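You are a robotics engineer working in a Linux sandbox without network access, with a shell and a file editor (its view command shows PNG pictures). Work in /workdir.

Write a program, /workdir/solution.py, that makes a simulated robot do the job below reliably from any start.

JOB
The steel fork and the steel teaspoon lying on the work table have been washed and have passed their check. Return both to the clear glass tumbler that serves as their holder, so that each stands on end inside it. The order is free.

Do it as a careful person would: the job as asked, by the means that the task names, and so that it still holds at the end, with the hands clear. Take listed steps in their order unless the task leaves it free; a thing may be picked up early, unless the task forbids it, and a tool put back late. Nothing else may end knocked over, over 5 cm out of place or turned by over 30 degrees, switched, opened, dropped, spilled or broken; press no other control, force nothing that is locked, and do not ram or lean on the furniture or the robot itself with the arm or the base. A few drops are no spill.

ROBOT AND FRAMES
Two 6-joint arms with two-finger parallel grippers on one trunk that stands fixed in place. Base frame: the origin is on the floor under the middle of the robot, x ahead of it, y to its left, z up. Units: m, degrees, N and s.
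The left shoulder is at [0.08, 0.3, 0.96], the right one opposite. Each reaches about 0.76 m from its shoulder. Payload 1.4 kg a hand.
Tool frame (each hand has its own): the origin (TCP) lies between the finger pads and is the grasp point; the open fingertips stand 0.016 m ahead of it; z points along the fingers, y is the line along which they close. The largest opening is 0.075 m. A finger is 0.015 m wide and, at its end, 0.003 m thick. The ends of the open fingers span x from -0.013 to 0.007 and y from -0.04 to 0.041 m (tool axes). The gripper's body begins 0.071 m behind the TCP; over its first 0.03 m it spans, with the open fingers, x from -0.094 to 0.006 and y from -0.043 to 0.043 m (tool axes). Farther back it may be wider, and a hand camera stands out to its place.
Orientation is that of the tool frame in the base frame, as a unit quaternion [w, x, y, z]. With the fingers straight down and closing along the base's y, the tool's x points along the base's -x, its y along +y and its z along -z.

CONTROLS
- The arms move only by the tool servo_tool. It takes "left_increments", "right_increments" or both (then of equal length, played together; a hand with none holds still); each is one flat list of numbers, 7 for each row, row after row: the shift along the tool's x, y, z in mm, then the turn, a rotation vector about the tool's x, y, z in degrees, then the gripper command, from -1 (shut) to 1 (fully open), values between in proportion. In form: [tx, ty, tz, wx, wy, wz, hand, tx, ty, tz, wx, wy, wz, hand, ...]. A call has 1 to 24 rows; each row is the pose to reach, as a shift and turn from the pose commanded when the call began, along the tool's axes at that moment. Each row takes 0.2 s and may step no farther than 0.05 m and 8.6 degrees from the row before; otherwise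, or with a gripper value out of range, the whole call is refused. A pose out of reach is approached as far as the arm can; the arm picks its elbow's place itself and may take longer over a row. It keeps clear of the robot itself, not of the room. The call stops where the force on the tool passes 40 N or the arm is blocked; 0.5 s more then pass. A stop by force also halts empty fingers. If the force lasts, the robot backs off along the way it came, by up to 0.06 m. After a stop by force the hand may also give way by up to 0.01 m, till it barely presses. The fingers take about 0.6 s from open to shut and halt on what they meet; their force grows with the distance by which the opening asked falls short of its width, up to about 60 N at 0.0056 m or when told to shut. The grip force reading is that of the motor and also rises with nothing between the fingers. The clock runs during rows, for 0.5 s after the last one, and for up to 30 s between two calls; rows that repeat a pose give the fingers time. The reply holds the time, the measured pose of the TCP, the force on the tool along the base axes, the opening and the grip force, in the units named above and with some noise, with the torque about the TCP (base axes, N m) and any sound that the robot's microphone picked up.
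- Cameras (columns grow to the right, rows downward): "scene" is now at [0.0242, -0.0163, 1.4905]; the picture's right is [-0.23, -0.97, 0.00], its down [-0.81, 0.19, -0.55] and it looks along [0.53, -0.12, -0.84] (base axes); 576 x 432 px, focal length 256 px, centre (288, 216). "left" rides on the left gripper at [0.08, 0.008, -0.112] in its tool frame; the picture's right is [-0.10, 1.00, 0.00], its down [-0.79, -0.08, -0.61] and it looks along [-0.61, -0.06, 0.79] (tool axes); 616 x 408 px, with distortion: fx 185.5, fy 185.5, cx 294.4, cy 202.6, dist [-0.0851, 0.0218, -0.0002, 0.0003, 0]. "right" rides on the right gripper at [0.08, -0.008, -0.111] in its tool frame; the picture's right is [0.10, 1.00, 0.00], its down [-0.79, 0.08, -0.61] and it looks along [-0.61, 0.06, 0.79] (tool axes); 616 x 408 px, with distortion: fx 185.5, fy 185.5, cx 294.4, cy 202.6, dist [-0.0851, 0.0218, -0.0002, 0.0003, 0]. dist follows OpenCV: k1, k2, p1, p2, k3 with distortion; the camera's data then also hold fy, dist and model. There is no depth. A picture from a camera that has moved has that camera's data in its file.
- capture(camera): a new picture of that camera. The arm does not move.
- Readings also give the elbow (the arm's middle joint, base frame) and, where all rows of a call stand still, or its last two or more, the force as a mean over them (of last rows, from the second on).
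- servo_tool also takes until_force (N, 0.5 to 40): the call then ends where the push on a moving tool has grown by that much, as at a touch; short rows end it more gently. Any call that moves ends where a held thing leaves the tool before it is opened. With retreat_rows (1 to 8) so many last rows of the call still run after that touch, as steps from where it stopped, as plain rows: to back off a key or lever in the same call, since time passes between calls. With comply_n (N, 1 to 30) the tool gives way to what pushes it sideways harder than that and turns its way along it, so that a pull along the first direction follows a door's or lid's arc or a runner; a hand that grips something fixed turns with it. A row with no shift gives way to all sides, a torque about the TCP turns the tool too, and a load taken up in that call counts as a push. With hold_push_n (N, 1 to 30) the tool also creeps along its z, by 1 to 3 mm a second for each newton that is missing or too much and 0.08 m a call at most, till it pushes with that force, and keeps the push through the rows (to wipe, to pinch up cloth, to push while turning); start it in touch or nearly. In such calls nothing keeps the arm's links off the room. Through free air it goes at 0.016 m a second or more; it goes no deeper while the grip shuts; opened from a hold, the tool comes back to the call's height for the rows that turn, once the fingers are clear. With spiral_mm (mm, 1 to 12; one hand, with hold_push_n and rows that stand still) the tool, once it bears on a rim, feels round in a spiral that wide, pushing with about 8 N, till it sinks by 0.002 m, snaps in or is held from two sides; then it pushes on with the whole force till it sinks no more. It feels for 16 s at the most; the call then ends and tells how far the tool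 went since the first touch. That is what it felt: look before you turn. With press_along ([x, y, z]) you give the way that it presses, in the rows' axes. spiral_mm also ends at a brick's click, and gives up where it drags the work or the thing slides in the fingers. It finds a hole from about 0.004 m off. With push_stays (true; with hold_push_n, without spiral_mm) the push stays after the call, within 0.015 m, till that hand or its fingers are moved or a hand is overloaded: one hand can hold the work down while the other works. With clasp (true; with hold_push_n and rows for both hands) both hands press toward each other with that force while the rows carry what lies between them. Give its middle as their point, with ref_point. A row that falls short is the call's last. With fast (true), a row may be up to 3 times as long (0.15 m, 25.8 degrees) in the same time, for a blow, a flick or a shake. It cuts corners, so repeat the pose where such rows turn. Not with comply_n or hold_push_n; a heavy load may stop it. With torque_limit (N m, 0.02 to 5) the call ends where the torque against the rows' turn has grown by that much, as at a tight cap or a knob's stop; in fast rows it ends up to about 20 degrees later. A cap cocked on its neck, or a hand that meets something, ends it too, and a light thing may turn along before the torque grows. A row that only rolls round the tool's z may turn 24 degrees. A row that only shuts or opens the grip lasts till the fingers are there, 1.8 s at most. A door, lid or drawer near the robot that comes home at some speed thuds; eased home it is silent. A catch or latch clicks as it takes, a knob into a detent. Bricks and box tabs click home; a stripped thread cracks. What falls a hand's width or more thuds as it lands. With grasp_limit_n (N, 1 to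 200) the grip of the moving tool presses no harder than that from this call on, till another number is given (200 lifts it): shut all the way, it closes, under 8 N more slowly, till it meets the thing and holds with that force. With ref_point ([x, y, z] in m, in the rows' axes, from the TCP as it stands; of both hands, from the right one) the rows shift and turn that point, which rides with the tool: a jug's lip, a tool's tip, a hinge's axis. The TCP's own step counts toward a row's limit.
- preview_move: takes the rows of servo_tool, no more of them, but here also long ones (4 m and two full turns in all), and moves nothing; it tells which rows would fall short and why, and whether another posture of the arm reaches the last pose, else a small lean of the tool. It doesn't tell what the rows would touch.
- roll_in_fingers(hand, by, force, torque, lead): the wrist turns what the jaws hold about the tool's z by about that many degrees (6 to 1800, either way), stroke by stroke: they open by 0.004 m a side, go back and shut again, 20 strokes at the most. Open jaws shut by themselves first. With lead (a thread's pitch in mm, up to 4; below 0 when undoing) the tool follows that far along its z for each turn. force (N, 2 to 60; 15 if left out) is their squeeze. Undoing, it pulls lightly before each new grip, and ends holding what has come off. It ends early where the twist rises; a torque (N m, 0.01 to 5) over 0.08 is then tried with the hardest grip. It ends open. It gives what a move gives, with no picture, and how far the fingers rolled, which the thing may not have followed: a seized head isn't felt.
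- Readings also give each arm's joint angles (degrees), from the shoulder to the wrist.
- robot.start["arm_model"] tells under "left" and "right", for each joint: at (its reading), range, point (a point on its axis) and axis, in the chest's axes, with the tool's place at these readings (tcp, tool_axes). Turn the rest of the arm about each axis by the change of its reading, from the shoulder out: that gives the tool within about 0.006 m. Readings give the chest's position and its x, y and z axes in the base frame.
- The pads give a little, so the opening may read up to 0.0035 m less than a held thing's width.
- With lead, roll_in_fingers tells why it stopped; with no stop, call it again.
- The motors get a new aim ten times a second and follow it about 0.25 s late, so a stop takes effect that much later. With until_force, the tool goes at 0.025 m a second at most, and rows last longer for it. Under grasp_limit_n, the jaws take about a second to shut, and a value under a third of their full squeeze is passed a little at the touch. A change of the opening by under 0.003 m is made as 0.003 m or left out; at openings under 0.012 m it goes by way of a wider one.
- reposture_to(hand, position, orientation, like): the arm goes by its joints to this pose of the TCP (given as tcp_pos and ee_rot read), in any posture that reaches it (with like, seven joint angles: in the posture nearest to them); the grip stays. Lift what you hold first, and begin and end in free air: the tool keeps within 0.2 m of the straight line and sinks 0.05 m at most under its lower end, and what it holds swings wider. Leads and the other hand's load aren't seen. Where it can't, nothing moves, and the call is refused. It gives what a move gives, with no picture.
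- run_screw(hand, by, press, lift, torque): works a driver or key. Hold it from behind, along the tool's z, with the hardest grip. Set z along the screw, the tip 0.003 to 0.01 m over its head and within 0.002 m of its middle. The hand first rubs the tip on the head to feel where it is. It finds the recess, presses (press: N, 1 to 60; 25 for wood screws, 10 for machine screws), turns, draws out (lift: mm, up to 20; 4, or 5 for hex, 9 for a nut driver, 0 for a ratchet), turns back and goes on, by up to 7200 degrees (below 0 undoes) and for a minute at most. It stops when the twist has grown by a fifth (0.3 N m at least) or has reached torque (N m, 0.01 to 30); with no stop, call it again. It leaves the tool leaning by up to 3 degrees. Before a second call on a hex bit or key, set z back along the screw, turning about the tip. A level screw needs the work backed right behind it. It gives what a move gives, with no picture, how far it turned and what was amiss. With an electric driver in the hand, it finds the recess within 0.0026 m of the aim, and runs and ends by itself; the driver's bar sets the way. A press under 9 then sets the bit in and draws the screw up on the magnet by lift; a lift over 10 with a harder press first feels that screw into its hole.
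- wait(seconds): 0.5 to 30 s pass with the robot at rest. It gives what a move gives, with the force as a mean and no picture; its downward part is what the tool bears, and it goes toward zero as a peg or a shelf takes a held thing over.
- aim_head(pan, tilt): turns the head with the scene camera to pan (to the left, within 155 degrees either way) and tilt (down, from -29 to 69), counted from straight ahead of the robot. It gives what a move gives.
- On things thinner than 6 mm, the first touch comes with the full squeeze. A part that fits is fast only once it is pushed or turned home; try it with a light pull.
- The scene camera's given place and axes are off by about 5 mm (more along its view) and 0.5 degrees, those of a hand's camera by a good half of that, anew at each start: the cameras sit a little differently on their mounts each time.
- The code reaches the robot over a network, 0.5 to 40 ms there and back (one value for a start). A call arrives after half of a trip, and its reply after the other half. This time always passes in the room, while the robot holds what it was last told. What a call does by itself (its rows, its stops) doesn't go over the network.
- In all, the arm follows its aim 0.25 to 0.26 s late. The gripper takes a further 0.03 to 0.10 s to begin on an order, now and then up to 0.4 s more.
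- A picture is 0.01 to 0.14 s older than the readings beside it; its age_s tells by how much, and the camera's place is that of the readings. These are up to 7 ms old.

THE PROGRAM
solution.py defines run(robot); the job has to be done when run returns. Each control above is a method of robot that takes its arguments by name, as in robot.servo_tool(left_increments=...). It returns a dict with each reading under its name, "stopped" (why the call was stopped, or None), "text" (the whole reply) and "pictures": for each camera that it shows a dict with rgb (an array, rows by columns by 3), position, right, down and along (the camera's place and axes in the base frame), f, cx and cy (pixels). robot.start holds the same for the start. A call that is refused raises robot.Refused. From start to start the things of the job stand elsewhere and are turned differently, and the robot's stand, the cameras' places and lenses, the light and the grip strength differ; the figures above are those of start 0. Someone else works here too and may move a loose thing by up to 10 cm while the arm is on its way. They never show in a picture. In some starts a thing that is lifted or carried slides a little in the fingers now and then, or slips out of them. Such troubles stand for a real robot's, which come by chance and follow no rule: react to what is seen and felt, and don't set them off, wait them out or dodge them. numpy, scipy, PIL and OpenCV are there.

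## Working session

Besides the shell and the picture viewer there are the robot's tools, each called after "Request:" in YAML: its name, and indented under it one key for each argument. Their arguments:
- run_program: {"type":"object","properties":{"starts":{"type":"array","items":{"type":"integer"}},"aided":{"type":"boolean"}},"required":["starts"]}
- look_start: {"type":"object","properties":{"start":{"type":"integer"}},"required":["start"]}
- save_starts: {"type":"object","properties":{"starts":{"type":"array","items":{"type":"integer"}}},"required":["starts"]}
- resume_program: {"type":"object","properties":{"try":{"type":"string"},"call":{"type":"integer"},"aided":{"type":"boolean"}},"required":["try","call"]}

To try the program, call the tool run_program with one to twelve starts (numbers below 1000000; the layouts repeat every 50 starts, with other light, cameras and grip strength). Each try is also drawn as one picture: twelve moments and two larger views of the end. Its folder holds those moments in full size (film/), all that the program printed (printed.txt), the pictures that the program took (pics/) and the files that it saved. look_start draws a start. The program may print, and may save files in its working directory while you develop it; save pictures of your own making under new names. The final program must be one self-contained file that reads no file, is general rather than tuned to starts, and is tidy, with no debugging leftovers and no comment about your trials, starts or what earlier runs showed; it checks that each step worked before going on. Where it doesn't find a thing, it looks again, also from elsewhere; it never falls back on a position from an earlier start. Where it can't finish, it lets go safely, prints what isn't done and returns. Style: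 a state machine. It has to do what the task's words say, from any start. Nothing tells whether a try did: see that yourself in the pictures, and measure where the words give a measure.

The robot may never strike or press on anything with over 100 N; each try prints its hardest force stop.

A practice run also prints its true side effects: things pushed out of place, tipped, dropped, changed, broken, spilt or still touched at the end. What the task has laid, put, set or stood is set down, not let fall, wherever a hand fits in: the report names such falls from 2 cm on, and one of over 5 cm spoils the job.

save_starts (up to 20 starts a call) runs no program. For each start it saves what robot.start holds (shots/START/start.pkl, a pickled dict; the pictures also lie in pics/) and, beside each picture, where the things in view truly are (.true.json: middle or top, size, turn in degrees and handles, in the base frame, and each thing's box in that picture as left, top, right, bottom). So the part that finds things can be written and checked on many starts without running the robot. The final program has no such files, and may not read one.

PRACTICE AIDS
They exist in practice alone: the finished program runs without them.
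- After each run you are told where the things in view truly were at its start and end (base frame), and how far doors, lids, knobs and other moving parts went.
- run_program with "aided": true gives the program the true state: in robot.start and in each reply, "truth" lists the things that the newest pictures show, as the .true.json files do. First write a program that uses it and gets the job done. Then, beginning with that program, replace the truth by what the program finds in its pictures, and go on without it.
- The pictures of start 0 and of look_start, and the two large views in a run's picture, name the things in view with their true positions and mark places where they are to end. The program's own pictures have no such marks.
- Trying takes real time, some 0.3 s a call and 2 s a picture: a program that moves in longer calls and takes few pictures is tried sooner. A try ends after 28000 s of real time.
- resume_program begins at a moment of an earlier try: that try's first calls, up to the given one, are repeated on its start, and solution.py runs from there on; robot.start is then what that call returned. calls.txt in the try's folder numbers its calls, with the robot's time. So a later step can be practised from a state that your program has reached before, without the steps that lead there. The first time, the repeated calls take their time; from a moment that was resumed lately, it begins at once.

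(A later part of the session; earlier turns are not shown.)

```bash
cd /workdir; cat src/30_arm.py src/40_plan.py
```

```text
# ---------------------------------------------------------------- arms

SHOULDER_OFFSET, UPPER_ARM, FOREARM, WRIST_LINK = 0.02, 0.264, 0.2523, 0.074
FOREARM_BEND = math.atan2(0.06, 0.245)
TCP_FROM_WRIST = np.array([0.044, 0.0, 0.166])
WRIST_PIVOT = np.array([-0.044, 0.0, -0.22])     # about here the loaded wrist gives way
JOINT_LOW = np.array([-140, -86, 15, -86.5, -84, -116]) * DEG
JOINT_HIGH = np.array([140, 116, 170, 86.5, 84, 116]) * DEG
FULL_OPENING = 0.075
FINGER_REACH = 0.016
FINGER_HALF_WIDTH = 0.007
CAMERA_IN_TOOL = np.array([0.08, 0.0, -0.112])

# Spheres (x, y, z, radius) in the tool frame that cover the hand, from the fingertips back.
HAND_SPHERES = np.array(
    [(x, side * y, z, radius) for x, y, z, radius in
     [(0.0, 0.015, 0.009, 0.007), (-0.003, 0.022, -0.02, 0.01), (-0.035, 0.02, -0.025, 0.012),
      (-0.005, 0.04, -0.05, 0.013), (-0.08, 0.035, -0.068, 0.014)] for side in (1, -1)]
    + [(-0.044, 0, -0.07, 0.04), (-0.044, 0, -0.12, 0.042), (-0.044, 0, -0.175, 0.05),
       (-0.044, 0, -0.24, 0.05), (0.04, 0, -0.117, 0.01), (0.085, 0, -0.118, 0.018)])
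FINGERTIPS = 2
# Corners of a finger in the tool frame, with y counted outward from its pad.
FINGER_CORNERS = [(x, y, z) for x, thickness, z in
                  [(0.007, 0.003, 0.016), (-0.007, 0.003, 0.016), (0.006, 0.03, -0.05),
                   (-0.06, 0.03, -0.05), (0.006, 0.03, -0.07), (-0.06, 0.03, -0.07)]
                  for y in (0, thickness)]
PALM_CORNERS = list(itertools.product((0.008, -0.09), (-0.06, 0.06), (-0.066, -0.15)))


class Hand:
    """One arm: its kinematics, its readings and its moves.

    Joints are counted alike for both arms: yaw, shoulder, elbow, wrist pitch, swing, roll.
    """

    def __init__(self, robot, name):
        self.robot = robot
        self.name = name
        self.side = 1 if name == "left" else -1
        self.base = np.array([0.06, 0.3 * self.side, 0.96])
        self.parked = np.array([50 * self.side, -25, 110, 50, 0, 0]) * DEG
        self.reading = robot.start
        self.commanded = self.pose
        self.opening = FULL_OPENING

    @property
    def pose(self):
        w, x, y, z = self.reading[self.name + "_ee_rot"]
        return Pose(np.array(self.reading[self.name + "_tcp_pos"], float),
                    Rotation.from_quat([x, y, z, w]).as_matrix())

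    @property
    def gap(self):
        return self.reading[self.name + "_width"]

    @property
    def lag(self):
        """How far the hand is above where it is told to be."""
        return self.pose.p[2] - self.commanded.p[2]

    def forward(self, joints):
        yaw, shoulder, elbow, pitch, swing, roll = np.moveaxis(joints, -1, 0)

        def link(angle):
            return np.sin(angle)[..., None] * level(yaw) + np.cos(angle)[..., None] * UP

        total = shoulder + elbow + pitch
        wrist = (self.base + SHOULDER_OFFSET * level(yaw) + UPPER_ARM * link(shoulder)
                 + FOREARM * link(shoulder + elbow - FOREARM_BEND) + WRIST_LINK * link(total))
        axes = (turn_about("z", yaw) @ turn_about("y", total) @ turn_about("x", -swing)
                @ turn_about("z", roll))
        return Pose(wrist + axes @ TCP_FROM_WRIST, axes)

    def joints_for(self, pose):
        """The elbow-up joints for poses, and how far each pose is inside the arm's limits."""
        wrist = pose.p - pose.R @ TCP_FROM_WRIST - self.base
        yaw = azimuth_of(wrist)
        out, x, z = level(yaw), pose.R[..., 0], pose.R[..., 2]
        swing = np.arcsin(np.clip(np.cross(out, z)[..., 2], -1, 1))
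        total = np.arctan2((z * out).sum(-1), z[..., 2])
        ahead = (wrist * out).sum(-1) - SHOULDER_OFFSET - WRIST_LINK * np.sin(total)
        above = wrist[..., 2] - WRIST_LINK * np.cos(total)
        span = np.hypot(ahead, above)
        fold = np.arccos(np.clip((span ** 2 - UPPER_ARM ** 2 - FOREARM ** 2)
                                 / (2 * UPPER_ARM * FOREARM), -1, 1))
        shoulder = np.arctan2(ahead, above) - np.arctan2(FOREARM * np.sin(fold),
                                                         UPPER_ARM + FOREARM * np.cos(fold))
        elbow = fold + FOREARM_BEND
        pitch = (total - shoulder - elbow + math.pi) % math.tau - math.pi
        unrolled = np.cos(total)[..., None] * out - np.sin(total)[..., None] * UP
        roll = np.arctan2((x * np.cross(z, unrolled)).sum(-1), (x * unrolled).sum(-1))
        joints = np.stack([yaw, shoulder, elbow, pitch, swing, roll], -1)
        to_stops = np.minimum(joints - JOINT_LOW, JOINT_HIGH - joints).min(-1)
        return joints, np.minimum(UPPER_ARM + FOREARM - span, 0.12 * to_stops)

    def spare_reach(self, pose):
        return self.joints_for(pose)[1]

    def seeming(self, place, felt_height):
        """A place as the readings have it, if the hand meets the table too high as it droops."""
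        lever = -self.pose.R @ WRIST_PIVOT * [1, 1, 0]
        droop = turn(np.cross(lever, UP) * felt_height / (lever @ lever + 0.06 ** 2))
        return Pose(place.p + felt_height * UP, droop @ place.R)

    def play(self, poses, **options):
        """Command the poses, one a row."""
        grip = 2 * self.opening / FULL_OPENING - 1
        for first in range(0, len(poses), 24):
            rows, batch = [], poses[first:first + 24]
            for pose in batch:
                step = self.commanded.inverse() @ pose
                rows += [*(1000 * step.p), *(rotation_vector(step.R) / DEG), grip]
            self.reading = self.robot.servo_tool(
                **{self.name + "_increments": [float(v) for v in rows]}, **options)
            stopped = self.reading["stopped"]
            fell_short = stopped or any("out of reach" in key for key in self.reading)
            self.commanded = self.pose if fell_short else batch[-1]
            if stopped:
                raise Setback(f"the {self.name} hand was stopped: {stopped}")

    def follow(self, joint_path, pace=0.03):
        """Move along a finely sampled path of joints by `pace` a row, gently at both ends.

        Turns count as lengths too: a nearly stretched arm swings if its elbow is hurried.
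        """
        path = self.forward(joint_path)
        twists = rotation_vector(np.swapaxes(path.R[:-1], 1, 2) @ path.R[1:])
        lengths = np.maximum.reduce([np.linalg.norm(np.diff(path.p, axis=0), axis=1),
                                     0.28 * np.linalg.norm(twists, axis=1),
                                     0.4 * np.abs(np.diff(joint_path[:, 2]))])
        way = np.r_[0, np.cumsum(lengths + 1e-9)]
        speeds = np.ones(math.ceil(way[-1] / pace + 0.6))
        speeds[[0, -1]] = 0.5
        marks = np.cumsum(speeds) / speeds.sum() * way[-1]
        joints = np.stack([np.interp(marks, way, column) for column in joint_path.T], -1)
        self.play([self.forward(row) for row in joints])

    def glide(self, goal, pace=0.012):
        """Move in a straight line."""
        self.follow(self.joints_for(self.commanded.toward(goal, np.linspace(0, 1, 40)))[0], pace)

    def steer(self, goal, pace=0.012):
        """Glide to a pose, aiming off by as much as the soft joints now miss their aim."""
        miss = np.clip(self.commanded.p - self.pose.p, -0.025, 0.025)
        aims = [goal.moved(miss * share) for share in (1, [0.5, 0.5, 1], [0, 0, 1], 0.5)]
        self.glide(next((aim for aim in aims if self.spare_reach(aim) > 0.001), goal), pace)

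    def settle(self, goal):
        """Bring the reading close to a pose."""
        for _ in range(3):
            self.steer(goal)
            if np.linalg.norm(goal.p - self.pose.p) < 0.004:
                break

    def touch_down(self, pose, push):
        """Sink on a pose and past it till the table holds the hand `push` above its aim."""
        self.glide(pose.moved(0.004 * UP), pace=0.008)
        stalled = 0.0
        for _ in range(9):
            before = self.pose.p[2]
            self.glide(self.commanded.moved(-0.004 * UP))
            sunk = before - self.pose.p[2]
            stalled = stalled + 0.004 - sunk if sunk < 0.003 else 0.0
            if stalled > 0.003 and self.lag > push:
                return
        raise Setback(f"the {self.name} hand did not feel the table")

    def set_opening(self, opening, rows=4, sink=0.0, **options):
        self.opening = opening
        self.play([self.commanded.moved(-sink * min(1, row / 2) * UP)
                   for row in range(1, rows + 1)], **options)
# ---------------------------------------------------------------- planning

HOVER = 0.032           # height over a grasp from which the hand looks, and to which it lifts
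GRASP_OPENING = 0.03
RIM_GAP = 0.03          # height of the hanging head over the rim while it is aimed
EXTRA_MOVE_COST = 3.0
FAILURE_COST = 0.6


@dataclass
class Obstacles:
    """What a hand has to keep off: the table, the glass and some spheres (x, y, z, radius)."""
    glass: np.ndarray
    spheres: list

    def off_things(self, points, radii):
        gap = np.ones(points.shape[:-1])
        if self.glass is not None:
            out = flat_distance(points, self.glass) - RIM_RADIUS - 0.002
            up = points[..., 2] - RIM_Z
            gap = np.where((out > 0) & (up > 0), np.hypot(out, up), np.maximum(out, up))
        for sphere in self.spheres:
            gap = np.minimum(gap, np.linalg.norm(points - sphere[:3], axis=-1) - sphere[3])
        return (gap - radii).min(-1)

    @staticmethod
    def off_table(points, radii):
        return (points[..., 2] - TABLE_Z - radii).min(-1)


def spheres_around(points, radius):
    return np.c_[points, np.broadcast_to(radius, len(points))]


def find_path(hand, goal_joints, obstacles, load=None):
    """The shortest of a family of arched joint paths that keeps clear."""
    body = HAND_SPHERES if load is None else np.r_[HAND_SPHERES, load]
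    start = hand.joints_for(hand.commanded)[0]
    arches = np.zeros((140, 6))
    arches[:, 1:4] = np.transpose(grid([0, -4, -8, -14, -22, -32, -45], [0, -12, 12, -25, 25],
                                       [0, -15, 15, -35])) * DEG

    def paths(arch, count):
        t = np.linspace(0, 1, count)[:, None]
        joints = start + (goal_joints - start) * t * t * (3 - 2 * t)
        return np.clip(joints + arch[..., None, :] * np.sin(math.pi * t),
                       np.minimum(JOINT_LOW, start), np.maximum(JOINT_HIGH, start))

    poses = hand.forward(paths(arches, 40))
    points = poses.place(body[:, :3])
    travelled = np.linalg.norm(np.diff(points, axis=1), axis=-1).mean(-1).cumsum(-1)
    travelled = np.pad(travelled, ((0, 0), (1, 0)))
    cost, blocked = travelled[:, -1].copy(), False
    for gap, margin in ((obstacles.off_table(points, body[:, 3]), 0.035),
                        (obstacles.off_things(points, body[:, 3]), 0.04)):
        wanted = np.minimum(margin, np.minimum(
            gap[:, :1] + 0.2 * travelled, gap[:, -1:] + 0.2 * (travelled[:, -1:] - travelled)))
        lack = (wanted - gap).max(-1)
        cost += 30 * np.maximum(lack, 0)
        blocked = blocked | (lack > 0.022)
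    if blocked.all():
        raise Setback(f"there is no clear way for the {hand.name} hand")
    return paths(arches[np.argmin(np.where(blocked, np.inf, cost))], 200)


@dataclass
class Grasp:
    """A pinch across the handle.

    `tool` is the tool's pose in the piece's frame with the fingertips on the table.
    """
    hand: Hand
    station: float
    tool: Pose
    awkwardness: float

    @classmethod
    def of(cls, hand, shape, station, tilt, bank, camera_side=1):
        """Tilt turns the fingers to the camera's side; bank turns them round the handle."""
        axes = (np.diag([camera_side, -camera_side, -1.0]) @ turn_about("x", bank)
                @ turn_about("y", tilt))
        depth = (shape.height(station) - FINGER_HALF_WIDTH * abs(axes[2, 0])) / -axes[2, 2]
        tcp = shape.points(station) + (depth - FINGER_REACH) * axes[:, 2]
        awkwardness = (bank / (18 * DEG)) ** 2 + (tilt / (35 * DEG)) ** 2 + 0.2 * (camera_side < 0)
        return cls(hand, station, Pose(tcp, axes), awkwardness)

    @property
    def open_dip(self):
        """How much lower than when shut the lower of the open fingertips reaches."""
        return abs(self.tool.R[2, 1]) * (GRASP_OPENING - 0.006) / 2

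    def likeness(self, other):
        """1 for the same grasp, falling to 0 for quite another."""
        angle = np.linalg.norm(rotation_vector(self.tool.R.T @ other.tool.R))
        alike = self.hand is other.hand and self.station == other.station
        return alike * math.exp(-(angle / (10 * DEG)) ** 2)

    def cost(self, places, obstacles, margin):
        """The cost of this grasp for each place of the piece; infinite where it cannot be."""
        poses = places @ self.tool
        spare = np.minimum(self.hand.spare_reach(poses),
                           self.hand.spare_reach(poses.moved(HOVER * UP)))
        cost = np.full(len(spare), np.inf)
        near = spare > margin
        points = poses[near].place(HAND_SPHERES[:, :3])
        room = obstacles.off_things(points, HAND_SPHERES[:, 3])
        over = obstacles.off_table(points[:, FINGERTIPS:], HAND_SPHERES[FINGERTIPS:, 3])
        cost[near] = np.where(
            (room > 0.004 + margin) & (over > 0.005),
            self.awkwardness + np.exp(-spare[near] / 0.006) + 4 * np.exp(-room / 0.012), np.inf)
        return cost


@dataclass
class Hold:
    """A piece in a hand.

    `piece` is its frame in the tool's; `give` is the tool's true frame in that of its reading.
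    """
    hand: Hand
    shape: Shape
    station: float
    piece: Pose
    give: Pose

    def points(self, points):
        """Points of the piece in the frame of the tool's reading."""
        return (self.give @ self.piece).place(points)

    def spheres(self):
        station = np.linspace(0, self.shape.length, 9)
        return spheres_around(self.points(self.shape.points(station)), self.shape.width(station) / 3)


@dataclass
class Insertion:
    """The tool's poses with the head over the glass, just in it, and on its floor."""
    above: Pose
    entered: Pose
    inside: Pose
    cost: float


def plan_insertion(hold, glass, standing):
    """How to stand a held piece in the glass; None if that is out of reach.

    It is to lean away from the hand, face up, which is the steepest way for it to come to rest.
    `standing` holds the poses of the pieces that are already there.
    """
    hand, shape = hold.hand, hold.shape
    outline = hold.points(shape.outline().reshape(-1, 3))
    tip, head, balance = hold.points(shape.points([0, 0.02, shape.carry_at]))
    azimuth = azimuth_of(glass - hand.base)
    pitch, ahead, aside = grid(np.arange(-24, 52, 2) * DEG, spread(0.021, 0.003), spread(0.012, 0.006))
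    spots = glass + ahead[:, None] * level(azimuth) + aside[:, None] * level(azimuth + math.pi / 2)
    axes = aimed(azimuth, pitch)

    inside = Pose(spots - axes @ tip, axes).moved((GLASS_FLOOR_Z + 0.001 - RIM_Z) * UP)
    lowest = inside.place(hold.give.place(HAND_SPHERES[:, :3]))[..., 2] - HAND_SPHERES[:, 3]
    drop = np.maximum.reduce([RIM_Z + 0.006 - lowest[:, :4].min(-1),
                              TABLE_Z + 0.014 - lowest.min(-1), 0 * pitch])
    inside = inside.moved(drop[:, None] * UP)
    points = inside.place(outline)
    to_wall = BORE_RADIUS - flat_distance(points, glass)
    head_room = np.where(points[..., 2] < RIM_Z - 0.035, to_wall, 1).min(-1)
    rim_room = np.where(points[..., 2] < RIM_Z + 0.004, to_wall, 1).min(-1)
    lean = np.arcsin(axes @ unit(balance - tip) @ level(azimuth))
    spare = hand.spare_reach(inside)
    cost = ((drop / 0.006) ** 2 + 3 * np.exp(-head_room / 0.005) + ((rim_room - 0.007) / 0.016) ** 2
            + ((lean - 19 * DEG) / (9 * DEG)) ** 2 + (aside / 0.02) ** 2 + 2 * np.exp(-spare / 0.004))
    for other in standing:      # go down where the other piece is lowest
        cost += (((spots - glass) @ level(azimuth_of(-other.R[:, 0])) + 0.022) / 0.011) ** 2
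    cost[(drop > 0.018) | (head_room < 0.005) | (rim_room < 0.003) | (spare < 0.001)] = np.inf
    best = np.argmin(cost)

    above = Pose(spots - axes @ head, axes)
    above = above.moved((RIM_Z + RIM_GAP - above.place(tip[None])[..., 2]) * UP)
    entered = above.moved(-(RIM_GAP + 0.022) * UP)
    spare = np.minimum(hand.spare_reach(above), hand.spare_reach(entered))
    entry_cost = (((pitch - pitch[best]) / (20 * DEG)) ** 2 + (ahead / 0.012) ** 2
                  + (aside / 0.006) ** 2 + 2 * np.exp(-spare / 0.004))
    entry_cost[(spare < 0.003) | (ahead < -0.013)] = np.inf
    entry = np.argmin(entry_cost)
    total = cost[best] + entry_cost[entry]
    return Insertion(above[entry], entered[entry], inside[best], total) if total < np.inf else None


def stand_grasps(hand, shape, glass, standing, reserve):
    """Grasps from which this hand can stand the piece in the glass, with that step's cost.

    Grasps that would not do with the glass farther off by `reserve` cost much more.
    """
    away = level(azimuth_of(glass - hand.base))
    for tilt in np.arange(-20, 27, 6.5) * DEG:
        grasps = [Grasp.of(hand, shape, shape.stand_at, tilt, bank * DEG) for bank in (0, -8, 8)]
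        hold = Hold(hand, shape, shape.stand_at, grasps[0].tool.inverse(), IDENTITY)
        for penalty, share in enumerate((1, 0.5, 0, -1)):
            insertion = plan_insertion(hold, glass + share * reserve * away, standing)
            if insertion:
                for grasp, extra in zip(grasps, (0, 0.5, 0.5)):
                    yield grasp, insertion.cost + extra + 20 * penalty
                break


def plan_grasp(finals, hands, shape, place, lay_places, obstacles, failed):
    """The next grasp on the cheapest way to the glass, by up to two moves on the table.

    `finals` are the grasps for standing the piece up, with their costs; grasps like those that
    have `failed` cost more.  Returns the grasp and the place at which to lay the piece (None:
    stand it in the glass).
    """
    def cost_here(grasp):
        return (grasp.cost(place[None], obstacles, 0.001)[0]
                + FAILURE_COST * sum(map(grasp.likeness, failed)))

    direct = [cost_here(grasp) + rest for grasp, rest in finals]
    best_cost, best = min(direct), (finals[int(np.argmin(direct))][0], None)
    if best_cost < min(rest for _, rest in finals) + EXTRA_MOVE_COST:
        return best

    carries = [Grasp.of(hand, shape, shape.carry_at, tilt * DEG, bank * DEG, side)
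               for hand, side, tilt, bank in itertools.product(
                   hands, (1, -1), (-40, -30, -20, -10, 0, 12, 24), spread(50, 10))]
    laying = np.array([grasp.cost(lay_places, obstacles, 0.002) for grasp in carries])
    to_go = np.min([grasp.cost(lay_places, obstacles, 0.007) + rest for grasp, rest in finals], 0)
    onward = (laying + to_go).min(1, keepdims=True, initial=np.inf)
    to_go = np.minimum(to_go, (laying + onward).min(0) + EXTRA_MOVE_COST + 0.5)
    twist = np.abs(azimuth_of(lay_places.R[:, :, 0] @ place.R))
    to_go += 2 * flat_distance(lay_places.p, place.p) + 0.15 * twist
    for grasp, costs in zip(carries, laying + to_go):
        cost = cost_here(grasp) + costs.min(initial=np.inf) + EXTRA_MOVE_COST
        if cost < best_cost:
            best_cost, best = cost, (grasp, lay_places[np.argmin(costs)])
    if best_cost == np.inf:
        raise Setback(f"no hand can get at the {shape.name}")
    return best


def plan_vantage(hand, target, distance, elevation, above, aside):
    """A pose from which the hand's camera sees a target from about this distance and elevation.

    The target then lies about `above` the way that the fingers point and `aside` to its left.
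    """
    farther, flatter, raised, swing = grid(np.arange(0, 0.45, 0.01), np.arange(0, 0.65, 0.05),
                                           np.arange(0, 8, 3.5) * DEG, spread(40, 10) * DEG)
    azimuth, elevation = azimuth_of(target - hand.base) + swing, elevation * (1 - flatter)
    axes = aimed(azimuth, elevation + above - raised)
    eye = target - (distance + farther)[:, None] * aimed(azimuth + aside, elevation)[..., 2]
    poses = Pose(eye - axes @ CAMERA_IN_TOOL, axes)
    cost = ((farther / 0.05) ** 2 + (flatter / 0.25) ** 2 + (raised / (7 * DEG)) ** 2
            + (swing / (22 * DEG)) ** 2)
    cost[hand.spare_reach(poses) < 0.004] = np.inf
    if cost.min() == np.inf:
        raise Setback(f"the {hand.name} hand cannot get a view of the glass")
    return poses[np.argmin(cost)]
```

```bash
cd /workdir; cat src/50_job.py; cat dev/spy2.py
```

```text
# ---------------------------------------------------------------- the job

WORK_CENTRE = np.array([0.57, 0.0, TABLE_Z])    # middle of the area that the hands can reach
WORK_SPOTS = table_spots(WORK_CENTRE, 0.3, 0.48, 0.003)
GLASS_SPOTS = table_spots(WORK_CENTRE + [0.08, 0, 0], 0.3, 0.45, 0.003)

# The least scores at which a fit is believed.
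RIM_SEEN, RIM_SIGHTED, RIM_SURE = 0.45, 0.35, 0.55
LYING_SEEN, LYING_SURE, CLOSE_SEEN, STANDING_SEEN = 0.42, 0.52, 0.4, 0.2

SCOUT_VIEWS = ((0.34, 33 * DEG), (0.42, 45 * DEG))      # distance and elevation
GRIP_FORCE = 30
EMPTY_GAP = 0.0005
FLAT_GRIP_GAP = 0.0035      # below this the handle has rolled onto its edge in the fingers
RELEASE_OPENING = 0.024
BLOCKED_LAG = 0.024         # more than the joints' friction accounts for
DEEP_ENOUGH = 0.034         # from this height a head that rests on the other piece slides home
MAX_ATTEMPTS = 24           # at each piece
MAX_SETBACKS = 60


class Job:
    """The state machine: each state does one step, checks it, and returns the next state."""

    def __init__(self, robot):
        self.robot = robot
        self.hands = [Hand(robot, "left"), Hand(robot, "right")]
        self.tabletop = None
        self.glass = None           # middle of its rim
        self.glass_in_scene = None  # the same as the head camera has it
        self.places = {}            # of the pieces seen on the table
        self.in_glass = {}          # pose, relative to the rim, of each piece let go in the glass
        self.standing = set()       # pieces seen standing in the glass
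        self.scouted = set()        # pieces that the hands' cameras have already looked for
        self.misses = []            # shapes and places at which a close look found nothing
        self.attempts = dict.fromkeys(PIECES, 0)
        self.fruitless = []         # grasps begun since a piece was last laid or stood
        self.rolled_grips = 0
        self.reserve = 0.006        # of reach, in case the glass is farther off than it seems
        self.shape = self.grasp = self.lay_place = self.hold = self.insertion = None
        self.picked_from = None     # the tool's pose when it took hold
        self.way_out = []           # poses that lead the working hand back into free air

    def run(self):
        state, setbacks = self.rise, 0
        while state:
            try:
                state = state()
            except (Setback, self.robot.Refused) as trouble:
                print(f"Setback in step '{state.__name__}': {trouble}")
                setbacks += 1
                if setbacks < MAX_SETBACKS:
                    state = self.recover
                else:
                    state = self.give_up if setbacks == MAX_SETBACKS else self.report

    # ---- helpers

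    @property
    def hand(self):
        return self.grasp.hand

    def look(self, camera):
        return View(self.robot.capture(camera=camera)["pictures"][camera])

    def hand_view(self, hand):
        view = self.look(hand.name)
        view.hide_gripper(hand)
        return view

    def obstacles(self):
        lines = [place.place(shape.spine(15)) for shape, place in self.places.items()
                 if shape is not self.shape]
        if self.glass is not None:
            lines += [self.glass + pose.place(shape.spine(15))
                      for shape, pose in self.in_glass.items()]
        return Obstacles(self.glass, [row for line in lines for row in spheres_around(line, 0.013)])

    def travel(self, hand, joints):
        load = self.hold.spheres() if self.hold and self.hold.hand is hand else None
        hand.follow(find_path(hand, joints, self.obstacles(), load))

    def travel_to(self, hand, pose):
        self.travel(hand, hand.joints_for(pose)[0])

    def park(self, hand):
        if np.linalg.norm(hand.pose.p - hand.forward(hand.parked).p) > 0.03:
            self.travel(hand, hand.parked)

    def back_out(self):
        while self.way_out:
            self.hand.glide(self.way_out.pop(), pace=0.01)

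    def look_closely(self, place, height_felt=False):
        """Where the working hand's camera sees the piece that is expected at this place."""
        tabletop = Tabletop(self.hand_view(self.hand), place.p, 0.06)
        seen, score = tabletop.find_near(self.shape, place, height_felt)
        if score < CLOSE_SEEN:
            self.misses.append((self.shape, place))
            raise Setback(f"the {self.shape.name} is not where it was seen")
        return lying(*seen.p[:2], azimuth_of(seen.R[:, 0]))

    def put_down(self, tool):
        """Set the held piece on the table with the tool at this pose, and let go."""
        self.travel_to(self.hand, tool.moved(HOVER * UP))
        self.way_out = [tool.moved(HOVER * UP)]
        self.hand.touch_down(tool, push=0.006)
        self.hold = None
        self.hand.set_opening(RELEASE_OPENING)
        self.back_out()

    def glass_has_moved(self):
        """Look whether the rim now shows clearly somewhere else, and if so note that."""
        view = self.look("scene")
        _, here = find_rim(view, table_spots(self.glass_in_scene, 0.003, 0.003, 0.003))
        rim, score = find_rim(view, table_spots(self.glass_in_scene, 0.15, 0.15, 0.003))
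        moved = score > max(RIM_SEEN, here + 0.2)
        if moved:
            self.glass = self.glass_in_scene = rim
        return moved

    def recognise(self, shapes, find, tabletop, least):
        """The poses of those shapes that `find` sees; the better fit has first claim."""
        found, shapes = {}, list(shapes)
        while shapes:
            fits = [(*find(shape), shape) for shape in shapes]
            pose, score, shape = max(fits, key=lambda fit: fit[1] - least(fit[2]))
            if score < least(shape):
                break
            found[shape] = pose
            tabletop.explain(shape, pose)
            shapes.remove(shape)
        return found

    def study(self, tabletop, glass):
        """Note which pieces a picture shows standing in the glass, and which lie on the table."""
        def note_standing(shapes):
            found = self.recognise(shapes, lambda shape: tabletop.find_standing(shape, glass),
                                   tabletop, lambda shape: STANDING_SEEN)
            for shape, pose in found.items():
                self.in_glass[shape] = pose.moved(-glass)
                self.standing.add(shape)

        note_standing(self.in_glass)
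        tabletop.leave_out(glass)
        for shape, place in self.misses:
            if sum(flat_distance(place.p, other.p) < 0.015 for _, other in self.misses) > 2:
                tabletop.explain(shape, place)
        lying_pieces = self.recognise(
            PIECES, lambda shape: tabletop.find_lying(shape, WORK_SPOTS), tabletop,
            lambda shape: LYING_SURE if shape in self.in_glass else LYING_SEEN)
        for shape, place in lying_pieces.items():
            self.places.setdefault(shape, place)
            self.in_glass.pop(shape, None)
            self.standing.discard(shape)
        note_standing([shape for shape in self.unseen() if shape not in self.in_glass])

    def unseen(self):
        return [shape for shape in PIECES if shape not in self.places and shape not in self.standing]

    # ---- states

    def rise(self):
        """Lift hands that hang below the table top."""
        for hand in self.hands:
            lack = TABLE_Z + 0.09 - hand.pose.p[2]
            if lack > 0.02:
                hand.glide(hand.commanded.moved([-0.01, 0, lack]), pace=0.02)
        return self.survey

    def survey(self):
        """Take the hands aside and find the glass and the pieces with the head camera."""
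        for hand in self.hands:
            self.park(hand)
        self.glass, self.shape, self.places = None, None, {}
        for pan, tilt in ((0, 48), (0, 58), (20, 45), (-20, 45)):
            self.robot.aim_head(pan=pan, tilt=tilt)
            view = self.look("scene")
            rim, score = find_rim(view, GLASS_SPOTS)
            if score > RIM_SEEN:
                self.glass = self.glass_in_scene = rim
                self.tabletop = Tabletop(view, WORK_CENTRE, 0.15)
                self.study(self.tabletop, rim)
                break
        if self.glass is None or not self.scouted.issuperset(self.unseen()):
            return self.scout
        return self.plan

    def scout(self):
        """Look with the hands' cameras, from the sides, for what the head camera did not show."""
        self.scouted.update(self.unseen())
        for (distance, elevation), hand in itertools.product(SCOUT_VIEWS, self.hands):
            target = WORK_CENTRE + [0.08, 0, 0.09] if self.glass is None else self.glass
            hand.opening = FULL_OPENING
            self.travel_to(hand, plan_vantage(hand, target, distance, elevation, 14 * DEG, 0.0))
            view = self.hand_view(hand)
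            guess = find_rim(view, GLASS_SPOTS)[0] if self.glass is None else self.glass
            give, rim, score = sight_rim(view, hand.pose, guess)
            if score > RIM_SIGHTED:
                view.pose = hand.pose @ give @ hand.pose.inverse() @ view.pose
                tabletop = Tabletop(view, rim, 0.2)
                if self.glass is None:
                    self.glass = self.glass_in_scene = rim
                    self.tabletop = tabletop
                self.study(tabletop, rim)
            self.park(hand)
            if self.glass is not None and not self.unseen():
                break
        return self.plan

    def plan(self):
        """Choose the next piece, the grasp, and whether the piece has to be laid better first."""
        waiting = [shape for shape in PIECES
                   if shape in self.places and self.attempts[shape] < MAX_ATTEMPTS]
        if not waiting:
            look_again = self.misses and self.unseen()
            self.misses = []
            return self.survey if look_again else self.finish
        self.shape = shape = waiting[0]
        self.attempts[shape] += 1
        self.scouted.discard(shape)
        obstacles = self.obstacles()
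        places = lying(*grid(np.arange(0.34, 0.66, 0.03), spread(0.39, 0.03),
                             np.arange(0, 360, 15) * DEG))
        points = places.place(shape.spine(7))
        free = (self.tabletop.room(points).min(-1) > 0.045) & (obstacles.off_things(points, 0) > 0.04)
        finals = [entry for hand in self.hands for entry in stand_grasps(
            hand, shape, self.glass, self.in_glass.values(), self.reserve)]
        if not finals:
            raise Setback("the glass is out of reach")
        self.grasp, self.lay_place = plan_grasp(finals, self.hands, shape, self.places[shape],
                                                places[free], obstacles, self.fruitless)
        self.fruitless.append(self.grasp)
        return self.approach

    def approach(self):
        """Hover over the piece and find it again with the hand's camera."""
        for hand in self.hands:
            if hand is not self.hand:
                self.park(hand)
        expected = self.places[self.shape]
        self.hand.opening = GRASP_OPENING
        self.travel_to(self.hand, (expected @ self.grasp.tool).moved(HOVER * UP))
        self.places[self.shape] = place = self.look_closely(expected)
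        as_planned = (flat_distance(place.p, expected.p) < 0.035
                      and place.R[:, 0] @ expected.R[:, 0] > math.cos(12 * DEG)
                      and self.grasp.cost(place[None], self.obstacles(), 0.0)[0] < np.inf)
        return self.pinch if as_planned else self.plan

    def pinch(self):
        """Set the fingertips on the table astride the handle, close them and lift."""
        hand, grasp, place = self.hand, self.grasp, self.places[self.shape]
        slack = 0.005 if self.lay_place is None else 0.009
        for tries_left in (2, 1, 0):
            goal = place @ grasp.tool
            self.way_out = [goal.moved(HOVER * UP)]
            hand.settle(self.way_out[0])
            hand.touch_down(goal.moved(grasp.open_dip * UP), push=0.004)
            hand.glide(hand.commanded.moved((hand.lag - 0.0025) * UP))
            felt_height = hand.pose.p[2] - goal.p[2] - grasp.open_dip
            place = self.look_closely(hand.seeming(place, felt_height), height_felt=True)
            along, across, _ = (hand.pose.p - (place @ grasp.tool).p) @ place.R
            if max(abs(along), abs(across)) < slack * (1 if tries_left else 1.6):
                break
            if not tries_left or grasp.cost(place[None], self.obstacles(), 0.0)[0] == np.inf:
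                self.places[self.shape] = place
                self.back_out()
                return self.plan
            self.back_out()

        hand.set_opening(0.0, rows=5, sink=grasp.open_dip, grasp_limit_n=GRIP_FORCE)
        self.picked_from = goal
        self.hold = Hold(hand, self.shape, grasp.station - along,
                         grasp.tool.moved([along, 0, 0]).inverse(), IDENTITY)
        self.back_out()
        if hand.gap < EMPTY_GAP:
            raise Setback(f"the {self.shape.name} is not in the fingers")
        if self.lay_place is not None:
            return self.lay
        if hand.gap < FLAT_GRIP_GAP and self.rolled_grips < 3:
            self.rolled_grips += 1
            raise Setback(f"the {self.shape.name} has rolled in the fingers")
        return self.sight

    def lay(self):
        """Lay the piece where it can be taken for standing up."""
        self.put_down(self.lay_place @ self.hold.piece.inverse())
        self.fruitless = []
        return self.survey

    def sight(self):
        """Find the rim with the holding hand's camera, which shares the fingers' errors."""
        hand, fits = self.hand, []
        for side, elevation in ((1, 32 * DEG), (-1, 32 * DEG), (1, 44 * DEG)):
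            self.travel_to(hand, plan_vantage(hand, self.glass, 0.225, elevation, 4 * DEG,
                                              side * hand.side * 26 * DEG))
            fits.append(sight_rim(self.hand_view(hand), hand.pose, self.glass))
            if fits[-1][2] > RIM_SURE:
                break
            if self.glass_has_moved():
                return self.sight
        give, rim, score = max(fits, key=lambda fit: fit[2])
        if score < RIM_SIGHTED:
            raise Setback("the hand's camera does not show the rim")
        self.hold.give, self.glass = give, rim
        self.insertion = plan_insertion(self.hold, rim, self.in_glass.values())
        if self.insertion is None:
            self.reserve += 0.012
            raise Setback(f"the {self.shape.name} cannot be stood in the glass from this grasp")
        return self.insert

    def insert(self):
        """Lower the head through the middle of the mouth and down to the glass's floor."""
        hand, insertion = self.hand, self.insertion
        self.travel_to(hand, insertion.above)
        hand.settle(insertion.above)
        if self.glass_has_moved():
            return self.sight
        for pose in [*insertion.above.toward(insertion.entered, [0.4, 1]),
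                     *insertion.entered.toward(insertion.inside, [0.4, 0.75, 1, 1])]:
            self.way_out.append(hand.commanded)
            hand.steer(pose, pace=0.008)
            if hand.lag > BLOCKED_LAG:
                break
        if hand.lag > BLOCKED_LAG / 2:
            hand.glide(hand.commanded.moved((hand.lag - BLOCKED_LAG / 3) * UP))
        tip = hand.pose.place(self.hold.points(self.shape.spine(1)))[0]
        if tip[2] - GLASS_FLOOR_Z > DEEP_ENOUGH:
            raise Setback(f"the {self.shape.name} met something on its way down")
        if hand.gap < EMPTY_GAP:
            raise Setback(f"the {self.shape.name} is no longer in the fingers")
        return self.release

    def release(self):
        """Let go, and draw the fingers off the handle."""
        hand, hold = self.hand, self.hold
        self.in_glass[self.shape] = (hand.pose @ hold.give @ hold.piece).moved(-self.glass)
        back = -unit(hand.pose.R[:, 2] * [1, 1, 0])
        self.hold, self.fruitless = None, []
        self.way_out = [hand.commanded.moved(0.06 * UP + 0.12 * back),
                        hand.commanded.moved(0.015 * UP + 0.016 * back)]
        hand.set_opening(RELEASE_OPENING)
        self.back_out()
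        return self.survey

    def recover(self):
        """Bring the hand back into free air, and what it still holds back onto the table."""
        if self.grasp is None:
            return self.rise
        if self.hand.gap < EMPTY_GAP:
            self.hold = None
        if self.hold is None and self.hand.opening < RELEASE_OPENING:
            self.hand.set_opening(RELEASE_OPENING)
        self.back_out()
        if self.hold:
            self.put_down(self.picked_from)
        return self.survey

    def give_up(self):
        self.recover()
        return self.finish

    def finish(self):
        for hand in self.hands:
            self.park(hand)
        return self.report

    def report(self):
        for shape in PIECES:
            if shape in self.standing:
                print(f"The {shape.name} stands in the glass.")
            elif shape in self.in_glass:
                print(f"Not confirmed: the {shape.name} was let go in the glass but is not seen there.")
            else:
                print(f"Not done: the {shape.name} is not in the glass.")


def run(robot):
    Job(robot).run()
import pickle, time
np.set_printoptions(precision=3,suppress=True,linewidth=200)
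TR=None
def tr(*a): print(*a,file=TR,flush=True)
def mm(v): return (np.asarray(v)*1000).round().astype(int)
class Spy:
    def __init__(s,robot):
        s.r=robot; s.start=robot.start; s.Refused=robot.Refused; s.log=[('start',{},robot.start)]; s.truth={}; s.note(robot.start); s.f=open('calls_log.txt','w'); s.n=0; s.t=0
    def note(s,r):
        s.t=r.get('time',getattr(s,'t',0))
        for t in r.get('truth',[]):
            if 'centre' in t: s.truth[t['name']]=t
            elif t['name']=='tumbler': s.truth['floor']=t
    def __getattr__(s,k):
        def f(**kw):
            r=getattr(s.r,k)(**kw); s.note(r); s.n+=1; s.log.append((k,kw,r))
            h='left' if 'left_increments' in kw else 'right'
            if k=='servo_tool': print(s.n,h,len(kw[h+'_increments'])//7,r['time'],r[h+'_tcp_pos'],r[h+'_wrist_force'],r[h+'_width'],r[h+'_finger_force'],r['stopped'],[(a,b) for a,b in r.items() if 'reach' in a or 'heard' in a],[(n[0],t['centre'],t['yaw'],t['tilt'],t['foot_top_z']) for n,t in s.truth.items() if n in('fork','teaspoon')],s.truth.get('floor',{}).get('top'),file=s.f,flush=True)
            else: print(s.n,k,kw,file=s.f,flush=True)
            if k=='servo_tool' and (r['stopped'] or 'heard' in r or any('reach' in a for a in r)): tr('   !!',s.n,r['stopped'],r.get('heard'),[b for a,b in r.items() if 'reach' in a])
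            return r
        return f
def _wrap(owner,name,show):
    old=getattr(owner,name) if owner else globals()[name]
    def new(*a,**k):
        t=time.time(); r=old(*a,**k); show(r,a,time.time()-t); return r
    new.__name__=name
    if owner: setattr(owner,name,new)
    else: globals()[name]=new
def run(robot):
    global TR; TR=open('trace.txt','w'); R=Spy(robot); T=R.truth; cur=['']
    def tg(): return np.r_[T['floor']['top'][:2],RIM_Z] if 'floor' in T else np.zeros(3)
    def perr(sh,pose):
        t=T.get(sh.name); c=pose.place(np.array([[0,0,0.011 if sh is FORK else 0.007]]))[0]
        return f"at {c} hd {azimuth_of(pose.R[:,0])/DEG:.0f}"+(f" err {mm(c-t['centre'])} yaw {t['yaw']} tilt {t['tilt']} z {t['foot_top_z']}" if t else '')
    for n in('find_lying','find_near','find_standing'):
        _wrap(Tabletop,n,lambda r,a,t,n=n: tr(f"      {n} {a[1].name} {r[1]:.2f} {perr(a[1],r[0])}"))
    _wrap(None,'find_rim',lambda r,a,t: tr(f"      find_rim {r[1]:.2f} {mm(r[0]-tg())[:2]}"))
    _wrap(None,'sight_rim',lambda r,a,t: tr(f"      sight_rim {r[2]:.2f} give {(rotation_vector(r[0].R)/DEG).round(1)} glass {mm(r[1]-tg())[:2]}"))
    _wrap(None,'plan_grasp',lambda r,a,t: tr(f"      grasp {r[0].hand.name} z {r[0].tool.R[:,2].round(2)} side {r[0].tool.R[0,0]:.0f} lay",None if r[1] is None else (r[1].p,round(azimuth_of(r[1].R[:,0])/DEG)),f"{t:.1f}s"))
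    J=Job(R)
    def rel():
        if J.hold is None or J.shape.name not in T: return ''
        c=J.hand.pose.place(J.hold.points(np.array([[0,0,0.011 if J.shape is FORK else 0.007]])))[0]; t=T[J.shape.name]
        a=level(azimuth_of(J.glass-J.hand.base)); e=(t['centre']-tg())-(c-J.glass)
        return f"true-model(ahead,left,up) {mm([e@a,np.cross(a,e)[2],e[2]])} z {t['foot_top_z']} tilt {t['tilt']} lag {J.hand.lag*1000:.0f}"
    look=J.look
    def look2(camera):
        h=J.hold
        R.log.append(('mark',dict(tag=cur[0],shape=J.shape and J.shape.name,glass=J.glass,scene_glass=J.glass_in_scene,hand=J.grasp and J.hand.name,station=h and h.station,piece=h and (h.piece.p,h.piece.R),
            places={k.name:(v.p,v.R) for k,v in J.places.items()},in_glass={k.name:(v.p,v.R) for k,v in J.in_glass.items()}),{}))
        tr(f"    look {camera} call {R.n+1}",rel() if cur[0]=='insert' else ''); return look(camera)
    J.look=look2
    for name in 'rise survey scout plan approach pinch lay sight insert release recover give_up finish report'.split():
        def mk(name,old):
            def new():
                cur[0]=name; tr(f"{name} call {R.n} t {R.t:.0f}",(f"gap {J.hand.gap*1000:.1f}" if J.hold else ''),rel() if name in('insert','release') else '',f"cost {J.insertion.cost:.1f}" if name=='insert' else '')
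                if name=='release': R.log.append(('mark',dict(tag='release',rd=J.hand.reading,truth=dict(T)),{}))
                try: return old()
                except Exception as e: tr('  SETBACK',repr(e)); raise
            new.__name__=name; return new
        setattr(J,name,mk(name,getattr(J,name)))
    try: J.run()
    finally:
        pickle.dump(R.log,open('log.pkl','wb')); tr('END',R.n,R.t,[(n,mm(t['centre']-tg()),t['foot_top_z'],t['tilt']) for n,t in T.items() if n in('fork','teaspoon')])
```

```bash
cd /workdir; cat runs/021_start83/trace.txt | head -150; ls runs/021_start83 runs/021_start83/pics | head -80
```

```text
rise call 0 t 0   
survey call 2 t 4   
    look scene call 6 
      find_rim 0.89 [-16  -2]
      find_lying teaspoon 0.78 at [ 0.45  -0.238  0.907] hd -157 err [-9 -1  0] yaw -157.0 tilt 0 z [0.9, 0.914]
      find_lying fork 0.58 at [0.553 0.189 0.911] hd -102 err [-10  -5   0] yaw -102.0 tilt 0 z [0.9, 0.922]
      find_lying fork 0.58 at [0.553 0.189 0.911] hd -102 err [-10  -5   0] yaw -102.0 tilt 0 z [0.9, 0.922]
plan call 6 t 12   
      grasp right z [-0.12  0.   -0.99] side 1 lay None 0.0s
approach call 6 t 12   
    look right call 8 
      find_near teaspoon 0.85 at [ 0.464 -0.234  0.905] hd -156 err [ 5  3 -2] yaw -157.0 tilt 0 z [0.9, 0.914]
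pinch call 8 t 17   
    look right call 14 
      find_near teaspoon 0.66 at [ 0.463 -0.234  0.906] hd -156 err [ 4  3 -1] yaw -157.0 tilt 0 z [0.9, 0.914]
   !! 16 stopped in row 7 (right hand): the held thing left the tool; the commanded pose is now the measured one None []
  SETBACK Setback('the right hand was stopped: stopped in row 7 (right hand): the held thing left the tool; the commanded pose is now the measured one')
recover call 16 t 30 gap 0.0  
survey call 17 t 32   
    look scene call 20 
      find_rim 0.90 [-16  -2]
      find_lying teaspoon 0.73 at [ 0.457 -0.244  0.907] hd -156 err [-10   0   0] yaw -156.0 tilt 0 z [0.9, 0.914]
      find_lying fork 0.59 at [0.553 0.188 0.911] hd -102 err [-10  -5   0] yaw -102.0 tilt 0 z [0.9, 0.922]
      find_lying fork 0.59 at [0.553 0.188 0.911] hd -102 err [-10  -5   0] yaw -102.0 tilt 0 z [0.9, 0.922]
plan call 20 t 37   
      grasp right z [-0.12  0.   -0.99] side 1 lay None 0.0s
approach call 20 t 37   
    look right call 22 
      find_near teaspoon 0.82 at [ 0.472 -0.241  0.905] hd -155 err [ 5  3 -2] yaw -156.0 tilt 0 z [0.9, 0.914]
pinch call 22 t 42   
    look right call 28 
      find_near teaspoon 0.57 at [ 0.471 -0.241  0.907] hd -155 err [4 3 0] yaw -156.0 tilt 0 z [0.9, 0.914]
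sight call 30 t 55 gap 6.8  
   !! 31 stopped in row 8 (right hand): the held thing left the tool; the commanded pose is now the measured one None []
  SETBACK Setback('the right hand was stopped: stopped in row 8 (right hand): the held thing left the tool; the commanded pose is now the measured one')
recover call 31 t 57 gap 0.0  
survey call 32 t 59   
    look scene call 35 
      find_rim 0.92 [-15  -3]
      find_lying teaspoon 0.79 at [ 0.544 -0.145  0.907] hd -152 err [-11  -2   0] yaw -152.0 tilt 0 z [0.9, 0.914]
      find_lying fork 0.59 at [0.553 0.186 0.911] hd -102 err [-10  -7   0] yaw -102.0 tilt 0 z [0.9, 0.922]
      find_lying fork 0.59 at [0.553 0.186 0.911] hd -102 err [-10  -7   0] yaw -102.0 tilt 0 z [0.9, 0.922]
plan call 35 t 65   
      grasp right z [-0.34  0.   -0.94] side 1 lay (array([ 0.46, -0.21,  0.9 ]), -135) 3.0s
approach call 35 t 65   
    look right call 37 
      find_near teaspoon 0.88 at [ 0.562 -0.135  0.908] hd -151 err [7 8 1] yaw -152.0 tilt 0 z [0.9, 0.914]
plan call 37 t 72   
      grasp right z [-0.5   0.   -0.87] side 1 lay (array([ 0.46, -0.21,  0.9 ]), -135) 2.3s
approach call 37 t 72   
    look right call 39 
      find_near teaspoon 0.88 at [ 0.562 -0.137  0.909] hd -151 err [7 6 2] yaw -152.0 tilt 0 z [0.9, 0.914]
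pinch call 39 t 77   
    look right call 44 
      find_near teaspoon 0.82 at [ 0.561 -0.138  0.911] hd -151 err [6 5 4] yaw -152.0 tilt 0 z [0.9, 0.914]
lay call 46 t 88 gap 6.0  
survey call 53 t 98   
    look scene call 56 
      find_rim 0.93 [-15  -3]
      find_lying teaspoon 0.76 at [ 0.447 -0.213  0.907] hd -136 err [-10  -1   0] yaw -136.0 tilt 0 z [0.9, 0.914]
      find_lying fork 0.57 at [0.553 0.188 0.911] hd -102 err [-10  -6   0] yaw -102.0 tilt 0 z [0.9, 0.922]
      find_lying fork 0.57 at [0.553 0.188 0.911] hd -102 err [-10  -6   0] yaw -102.0 tilt 0 z [0.9, 0.922]
plan call 56 t 104   
      grasp right z [-0.12  0.   -0.99] side 1 lay None 0.0s
approach call 56 t 104   
    look right call 58 
      find_near teaspoon 0.87 at [ 0.462 -0.207  0.906] hd -135 err [ 5  5 -1] yaw -136.0 tilt 0 z [0.9, 0.914]
pinch call 58 t 110   
    look right call 64 
      find_near teaspoon 0.72 at [ 0.461 -0.208  0.907] hd -134 err [4 4 0] yaw -136.0 tilt 0 z [0.9, 0.914]
  SETBACK Setback('the teaspoon is not in the fingers')
recover call 66 t 122 gap 0.0  
survey call 67 t 125   
    look scene call 70 
      find_rim 0.91 [-15  -3]
      find_lying teaspoon 0.79 at [ 0.458 -0.205  0.907] hd -135 err [-9  0  0] yaw -134.0 tilt 0 z [0.9, 0.914]
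      find_lying fork 0.58 at [0.553 0.186 0.911] hd -102 err [-10  -7   0] yaw -102.0 tilt 0 z [0.9, 0.922]
      find_lying fork 0.58 at [0.553 0.186 0.911] hd -102 err [-10  -7   0] yaw -102.0 tilt 0 z [0.9, 0.922]
plan call 70 t 130   
      grasp right z [-0.12  0.   -0.99] side 1 lay None 0.0s
approach call 70 t 130   
    look right call 72 
      find_near teaspoon 0.85 at [ 0.471 -0.199  0.905] hd -133 err [ 4  6 -2] yaw -134.0 tilt 0 z [0.9, 0.914]
pinch call 72 t 136   
    look right call 78 
      find_near teaspoon 0.73 at [ 0.471 -0.2    0.907] hd -132 err [4 5 0] yaw -134.0 tilt 0 z [0.9, 0.914]
sight call 80 t 149 gap 6.8  
    look right call 82 
      sight_rim 0.79 give [0.7 3.9 1. ] glass [-8 -2]
insert call 82 t 152 gap 6.8 true-model(ahead,left,up) [ 1 -3 -6] z [1.013, 1.142] tilt 60 lag 4 cost 1.0
    look scene call 85 true-model(ahead,left,up) [ 1  0 -4] z [1.017, 1.157] tilt 91 lag 4
      find_rim 0.87 [-16  -2]
      find_rim 0.87 [-16  -2]
release call 92 t 167 gap 6.8 true-model(ahead,left,up) [ 2 -2 -4] z [0.91, 1.051] tilt 79 lag 8 
survey call 96 t 178   
    look scene call 99 
      find_rim 0.83 [-16  -4]
      find_standing teaspoon 0.56 at [ 0.747 -0.026  0.968] hd -146 err [-14  -2   1] yaw -149.0 tilt 54 z [0.907, 1.028]
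      find_lying teaspoon 0.37 at [0.558 0.213 0.907] hd 90 err [-203  237  -60] yaw -149.0 tilt 54 z [0.907, 1.028]
      find_lying fork 0.58 at [0.553 0.189 0.911] hd -102 err [-10  -4   0] yaw -102.0 tilt 0 z [0.9, 0.922]
      find_lying teaspoon 0.31 at [0.877 0.427 0.907] hd -171 err [116 452 -60] yaw -149.0 tilt 54 z [0.907, 1.028]
plan call 99 t 184   
      grasp left z [-0.23  0.14 -0.96] side 1 lay None 0.0s
approach call 99 t 184   
    look left call 101 
      find_near fork 0.78 at [0.544 0.188 0.902] hd -104 err [-19  -5  -9] yaw -102.0 tilt 0 z [0.9, 0.922]
pinch call 101 t 190   
    look left call 110 
      find_near fork 0.66 at [0.559 0.192 0.907] hd -102 err [-4 -1 -4] yaw -102.0 tilt 0 z [0.9, 0.922]
    look left call 121 
      find_near fork 0.81 at [0.562 0.191 0.907] hd -102 err [-2 -2 -4] yaw -102.0 tilt 0 z [0.9, 0.922]
  SETBACK Setback('the fork has rolled in the fingers')
recover call 123 t 224 gap 2.0  
survey call 129 t 234   
    look scene call 132 
      find_rim 0.86 [-16  -4]
      find_standing teaspoon 0.57 at [ 0.746 -0.026  0.968] hd -147 err [-15  -2   1] yaw -149.0 tilt 54 z [0.907, 1.028]
      find_lying teaspoon 0.48 at [0.558 0.218 0.907] hd 88 err [-202  242  -60] yaw -149.0 tilt 54 z [0.907, 1.028]
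      find_lying fork 0.61 at [0.552 0.186 0.911] hd -104 err [-12  -6   2] yaw -107.0 tilt 99 z [0.89, 0.928]
      find_lying teaspoon 0.29 at [0.878 0.427 0.907] hd -171 err [117 452 -60] yaw -149.0 tilt 54 z [0.907, 1.028]
plan call 132 t 240   
      grasp left z [-0.34  0.13 -0.93] side 1 lay None 0.0s
approach call 132 t 240   
    look left call 134 
      find_near fork 0.33 at [0.54  0.181 0.907] hd -104 err [-24 -11  -2] yaw -107.0 tilt 99 z [0.89, 0.928]
  SETBACK Setback('the fork is not where it was seen')
recover call 134 t 246   
survey call 134 t 246   
    look scene call 137 
      find_rim 0.87 [-17  -4]
      find_standing teaspoon 0.54 at [ 0.746 -0.026  0.968] hd -146 err [-15  -2   1] yaw -149.0 tilt 54 z [0.907, 1.028]
      find_lying teaspoon 0.47 at [0.558 0.218 0.907] hd 88 err [-202  242  -60] yaw -149.0 tilt 54 z [0.907, 1.028]
      find_lying fork 0.61 at [0.552 0.186 0.911] hd -104 err [-12  -6   2] yaw -107.0 tilt 99 z [0.89, 0.928]
      find_lying teaspoon 0.31 at [0.877 0.427 0.907] hd -171 err [116 452 -60] yaw -149.0 tilt 54 z [0.907, 1.028]
plan call 137 t 253   
      grasp left z [-0.12  0.14 -0.98] side 1 lay None 1.6s
approach call 137 t 253   
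    look left call 139 
      find_near fork 0.37 at [0.536 0.182 0.904] hd -104 err [-28 -10  -5] yaw -107.0 tilt 99 z [0.89, 0.928]
  SETBACK Setback('the fork is not where it was seen')
recover call 139 t 261   
survey call 139 t 261   
    look scene call 142 
      find_rim 0.87 [-17  -4]
      find_standing teaspoon 0.55 at [ 0.746 -0.026  0.968] hd -146 err [-15  -2   1] yaw -149.0 tilt 54 z [0.907, 1.028]
      find_lying teaspoon 0.47 at [0.558 0.218 0.907] hd 88 err [-202  242  -60] yaw -149.0 tilt 54 z [0.907, 1.028]
      find_lying fork 0.62 at [0.552 0.186 0.911] hd -104 err [-12  -6   2] yaw -107.0 tilt 99 z [0.89, 0.928]
      find_lying teaspoon 0.31 at [0.881 0.427 0.907] hd -170 err [120 452 -60] yaw -149.0 tilt 54 z [0.907, 1.028]
plan call 142 t 268   
      grasp left z [-0.34  0.13 -0.93] side 1 lay None 1.5s
runs/021_start83:
calls.txt
calls_log.txt
film
film.png
log.pkl
pics
printed.txt
solution.py
trace.txt

runs/021_start83/pics:
000_left.json
000_left.png
000_right.json
000_right.png
000_scene.json
000_scene.png
007_scene.json
007_scene.png
010_right.json
010_right.png
017_right.json
017_right.png
025_scene.json
025_scene.png
028_right.json
028_right.png
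035_right.json
035_right.png
044_scene.json
044_scene.png
047_right.json
047_right.png
049_right.json
049_right.png
055_right.json
055_right.png
071_scene.json
071_scene.png
074_right.json
074_right.png
081_right.json
081_right.png
089_scene.json
089_scene.png
091_right.json
091_right.png
098_right.json
098_right.png
103_right.json
103_right.png
107_scene.json
107_scene.png
123_scene.json
123_scene.png
125_left.json
125_left.png
135_left.json
135_left.png
148_left.json
148_left.png
161_scene.json
161_scene.png
163_left.json
163_left.png
166_scene.json
166_scene.png
168_left.json
168_left.png
172_scene.json
172_scene.png
174_left.json
174_left.png
178_scene.json
178_scene.png
180_left.json
180_left.png
184_right.json
184_right.png
```

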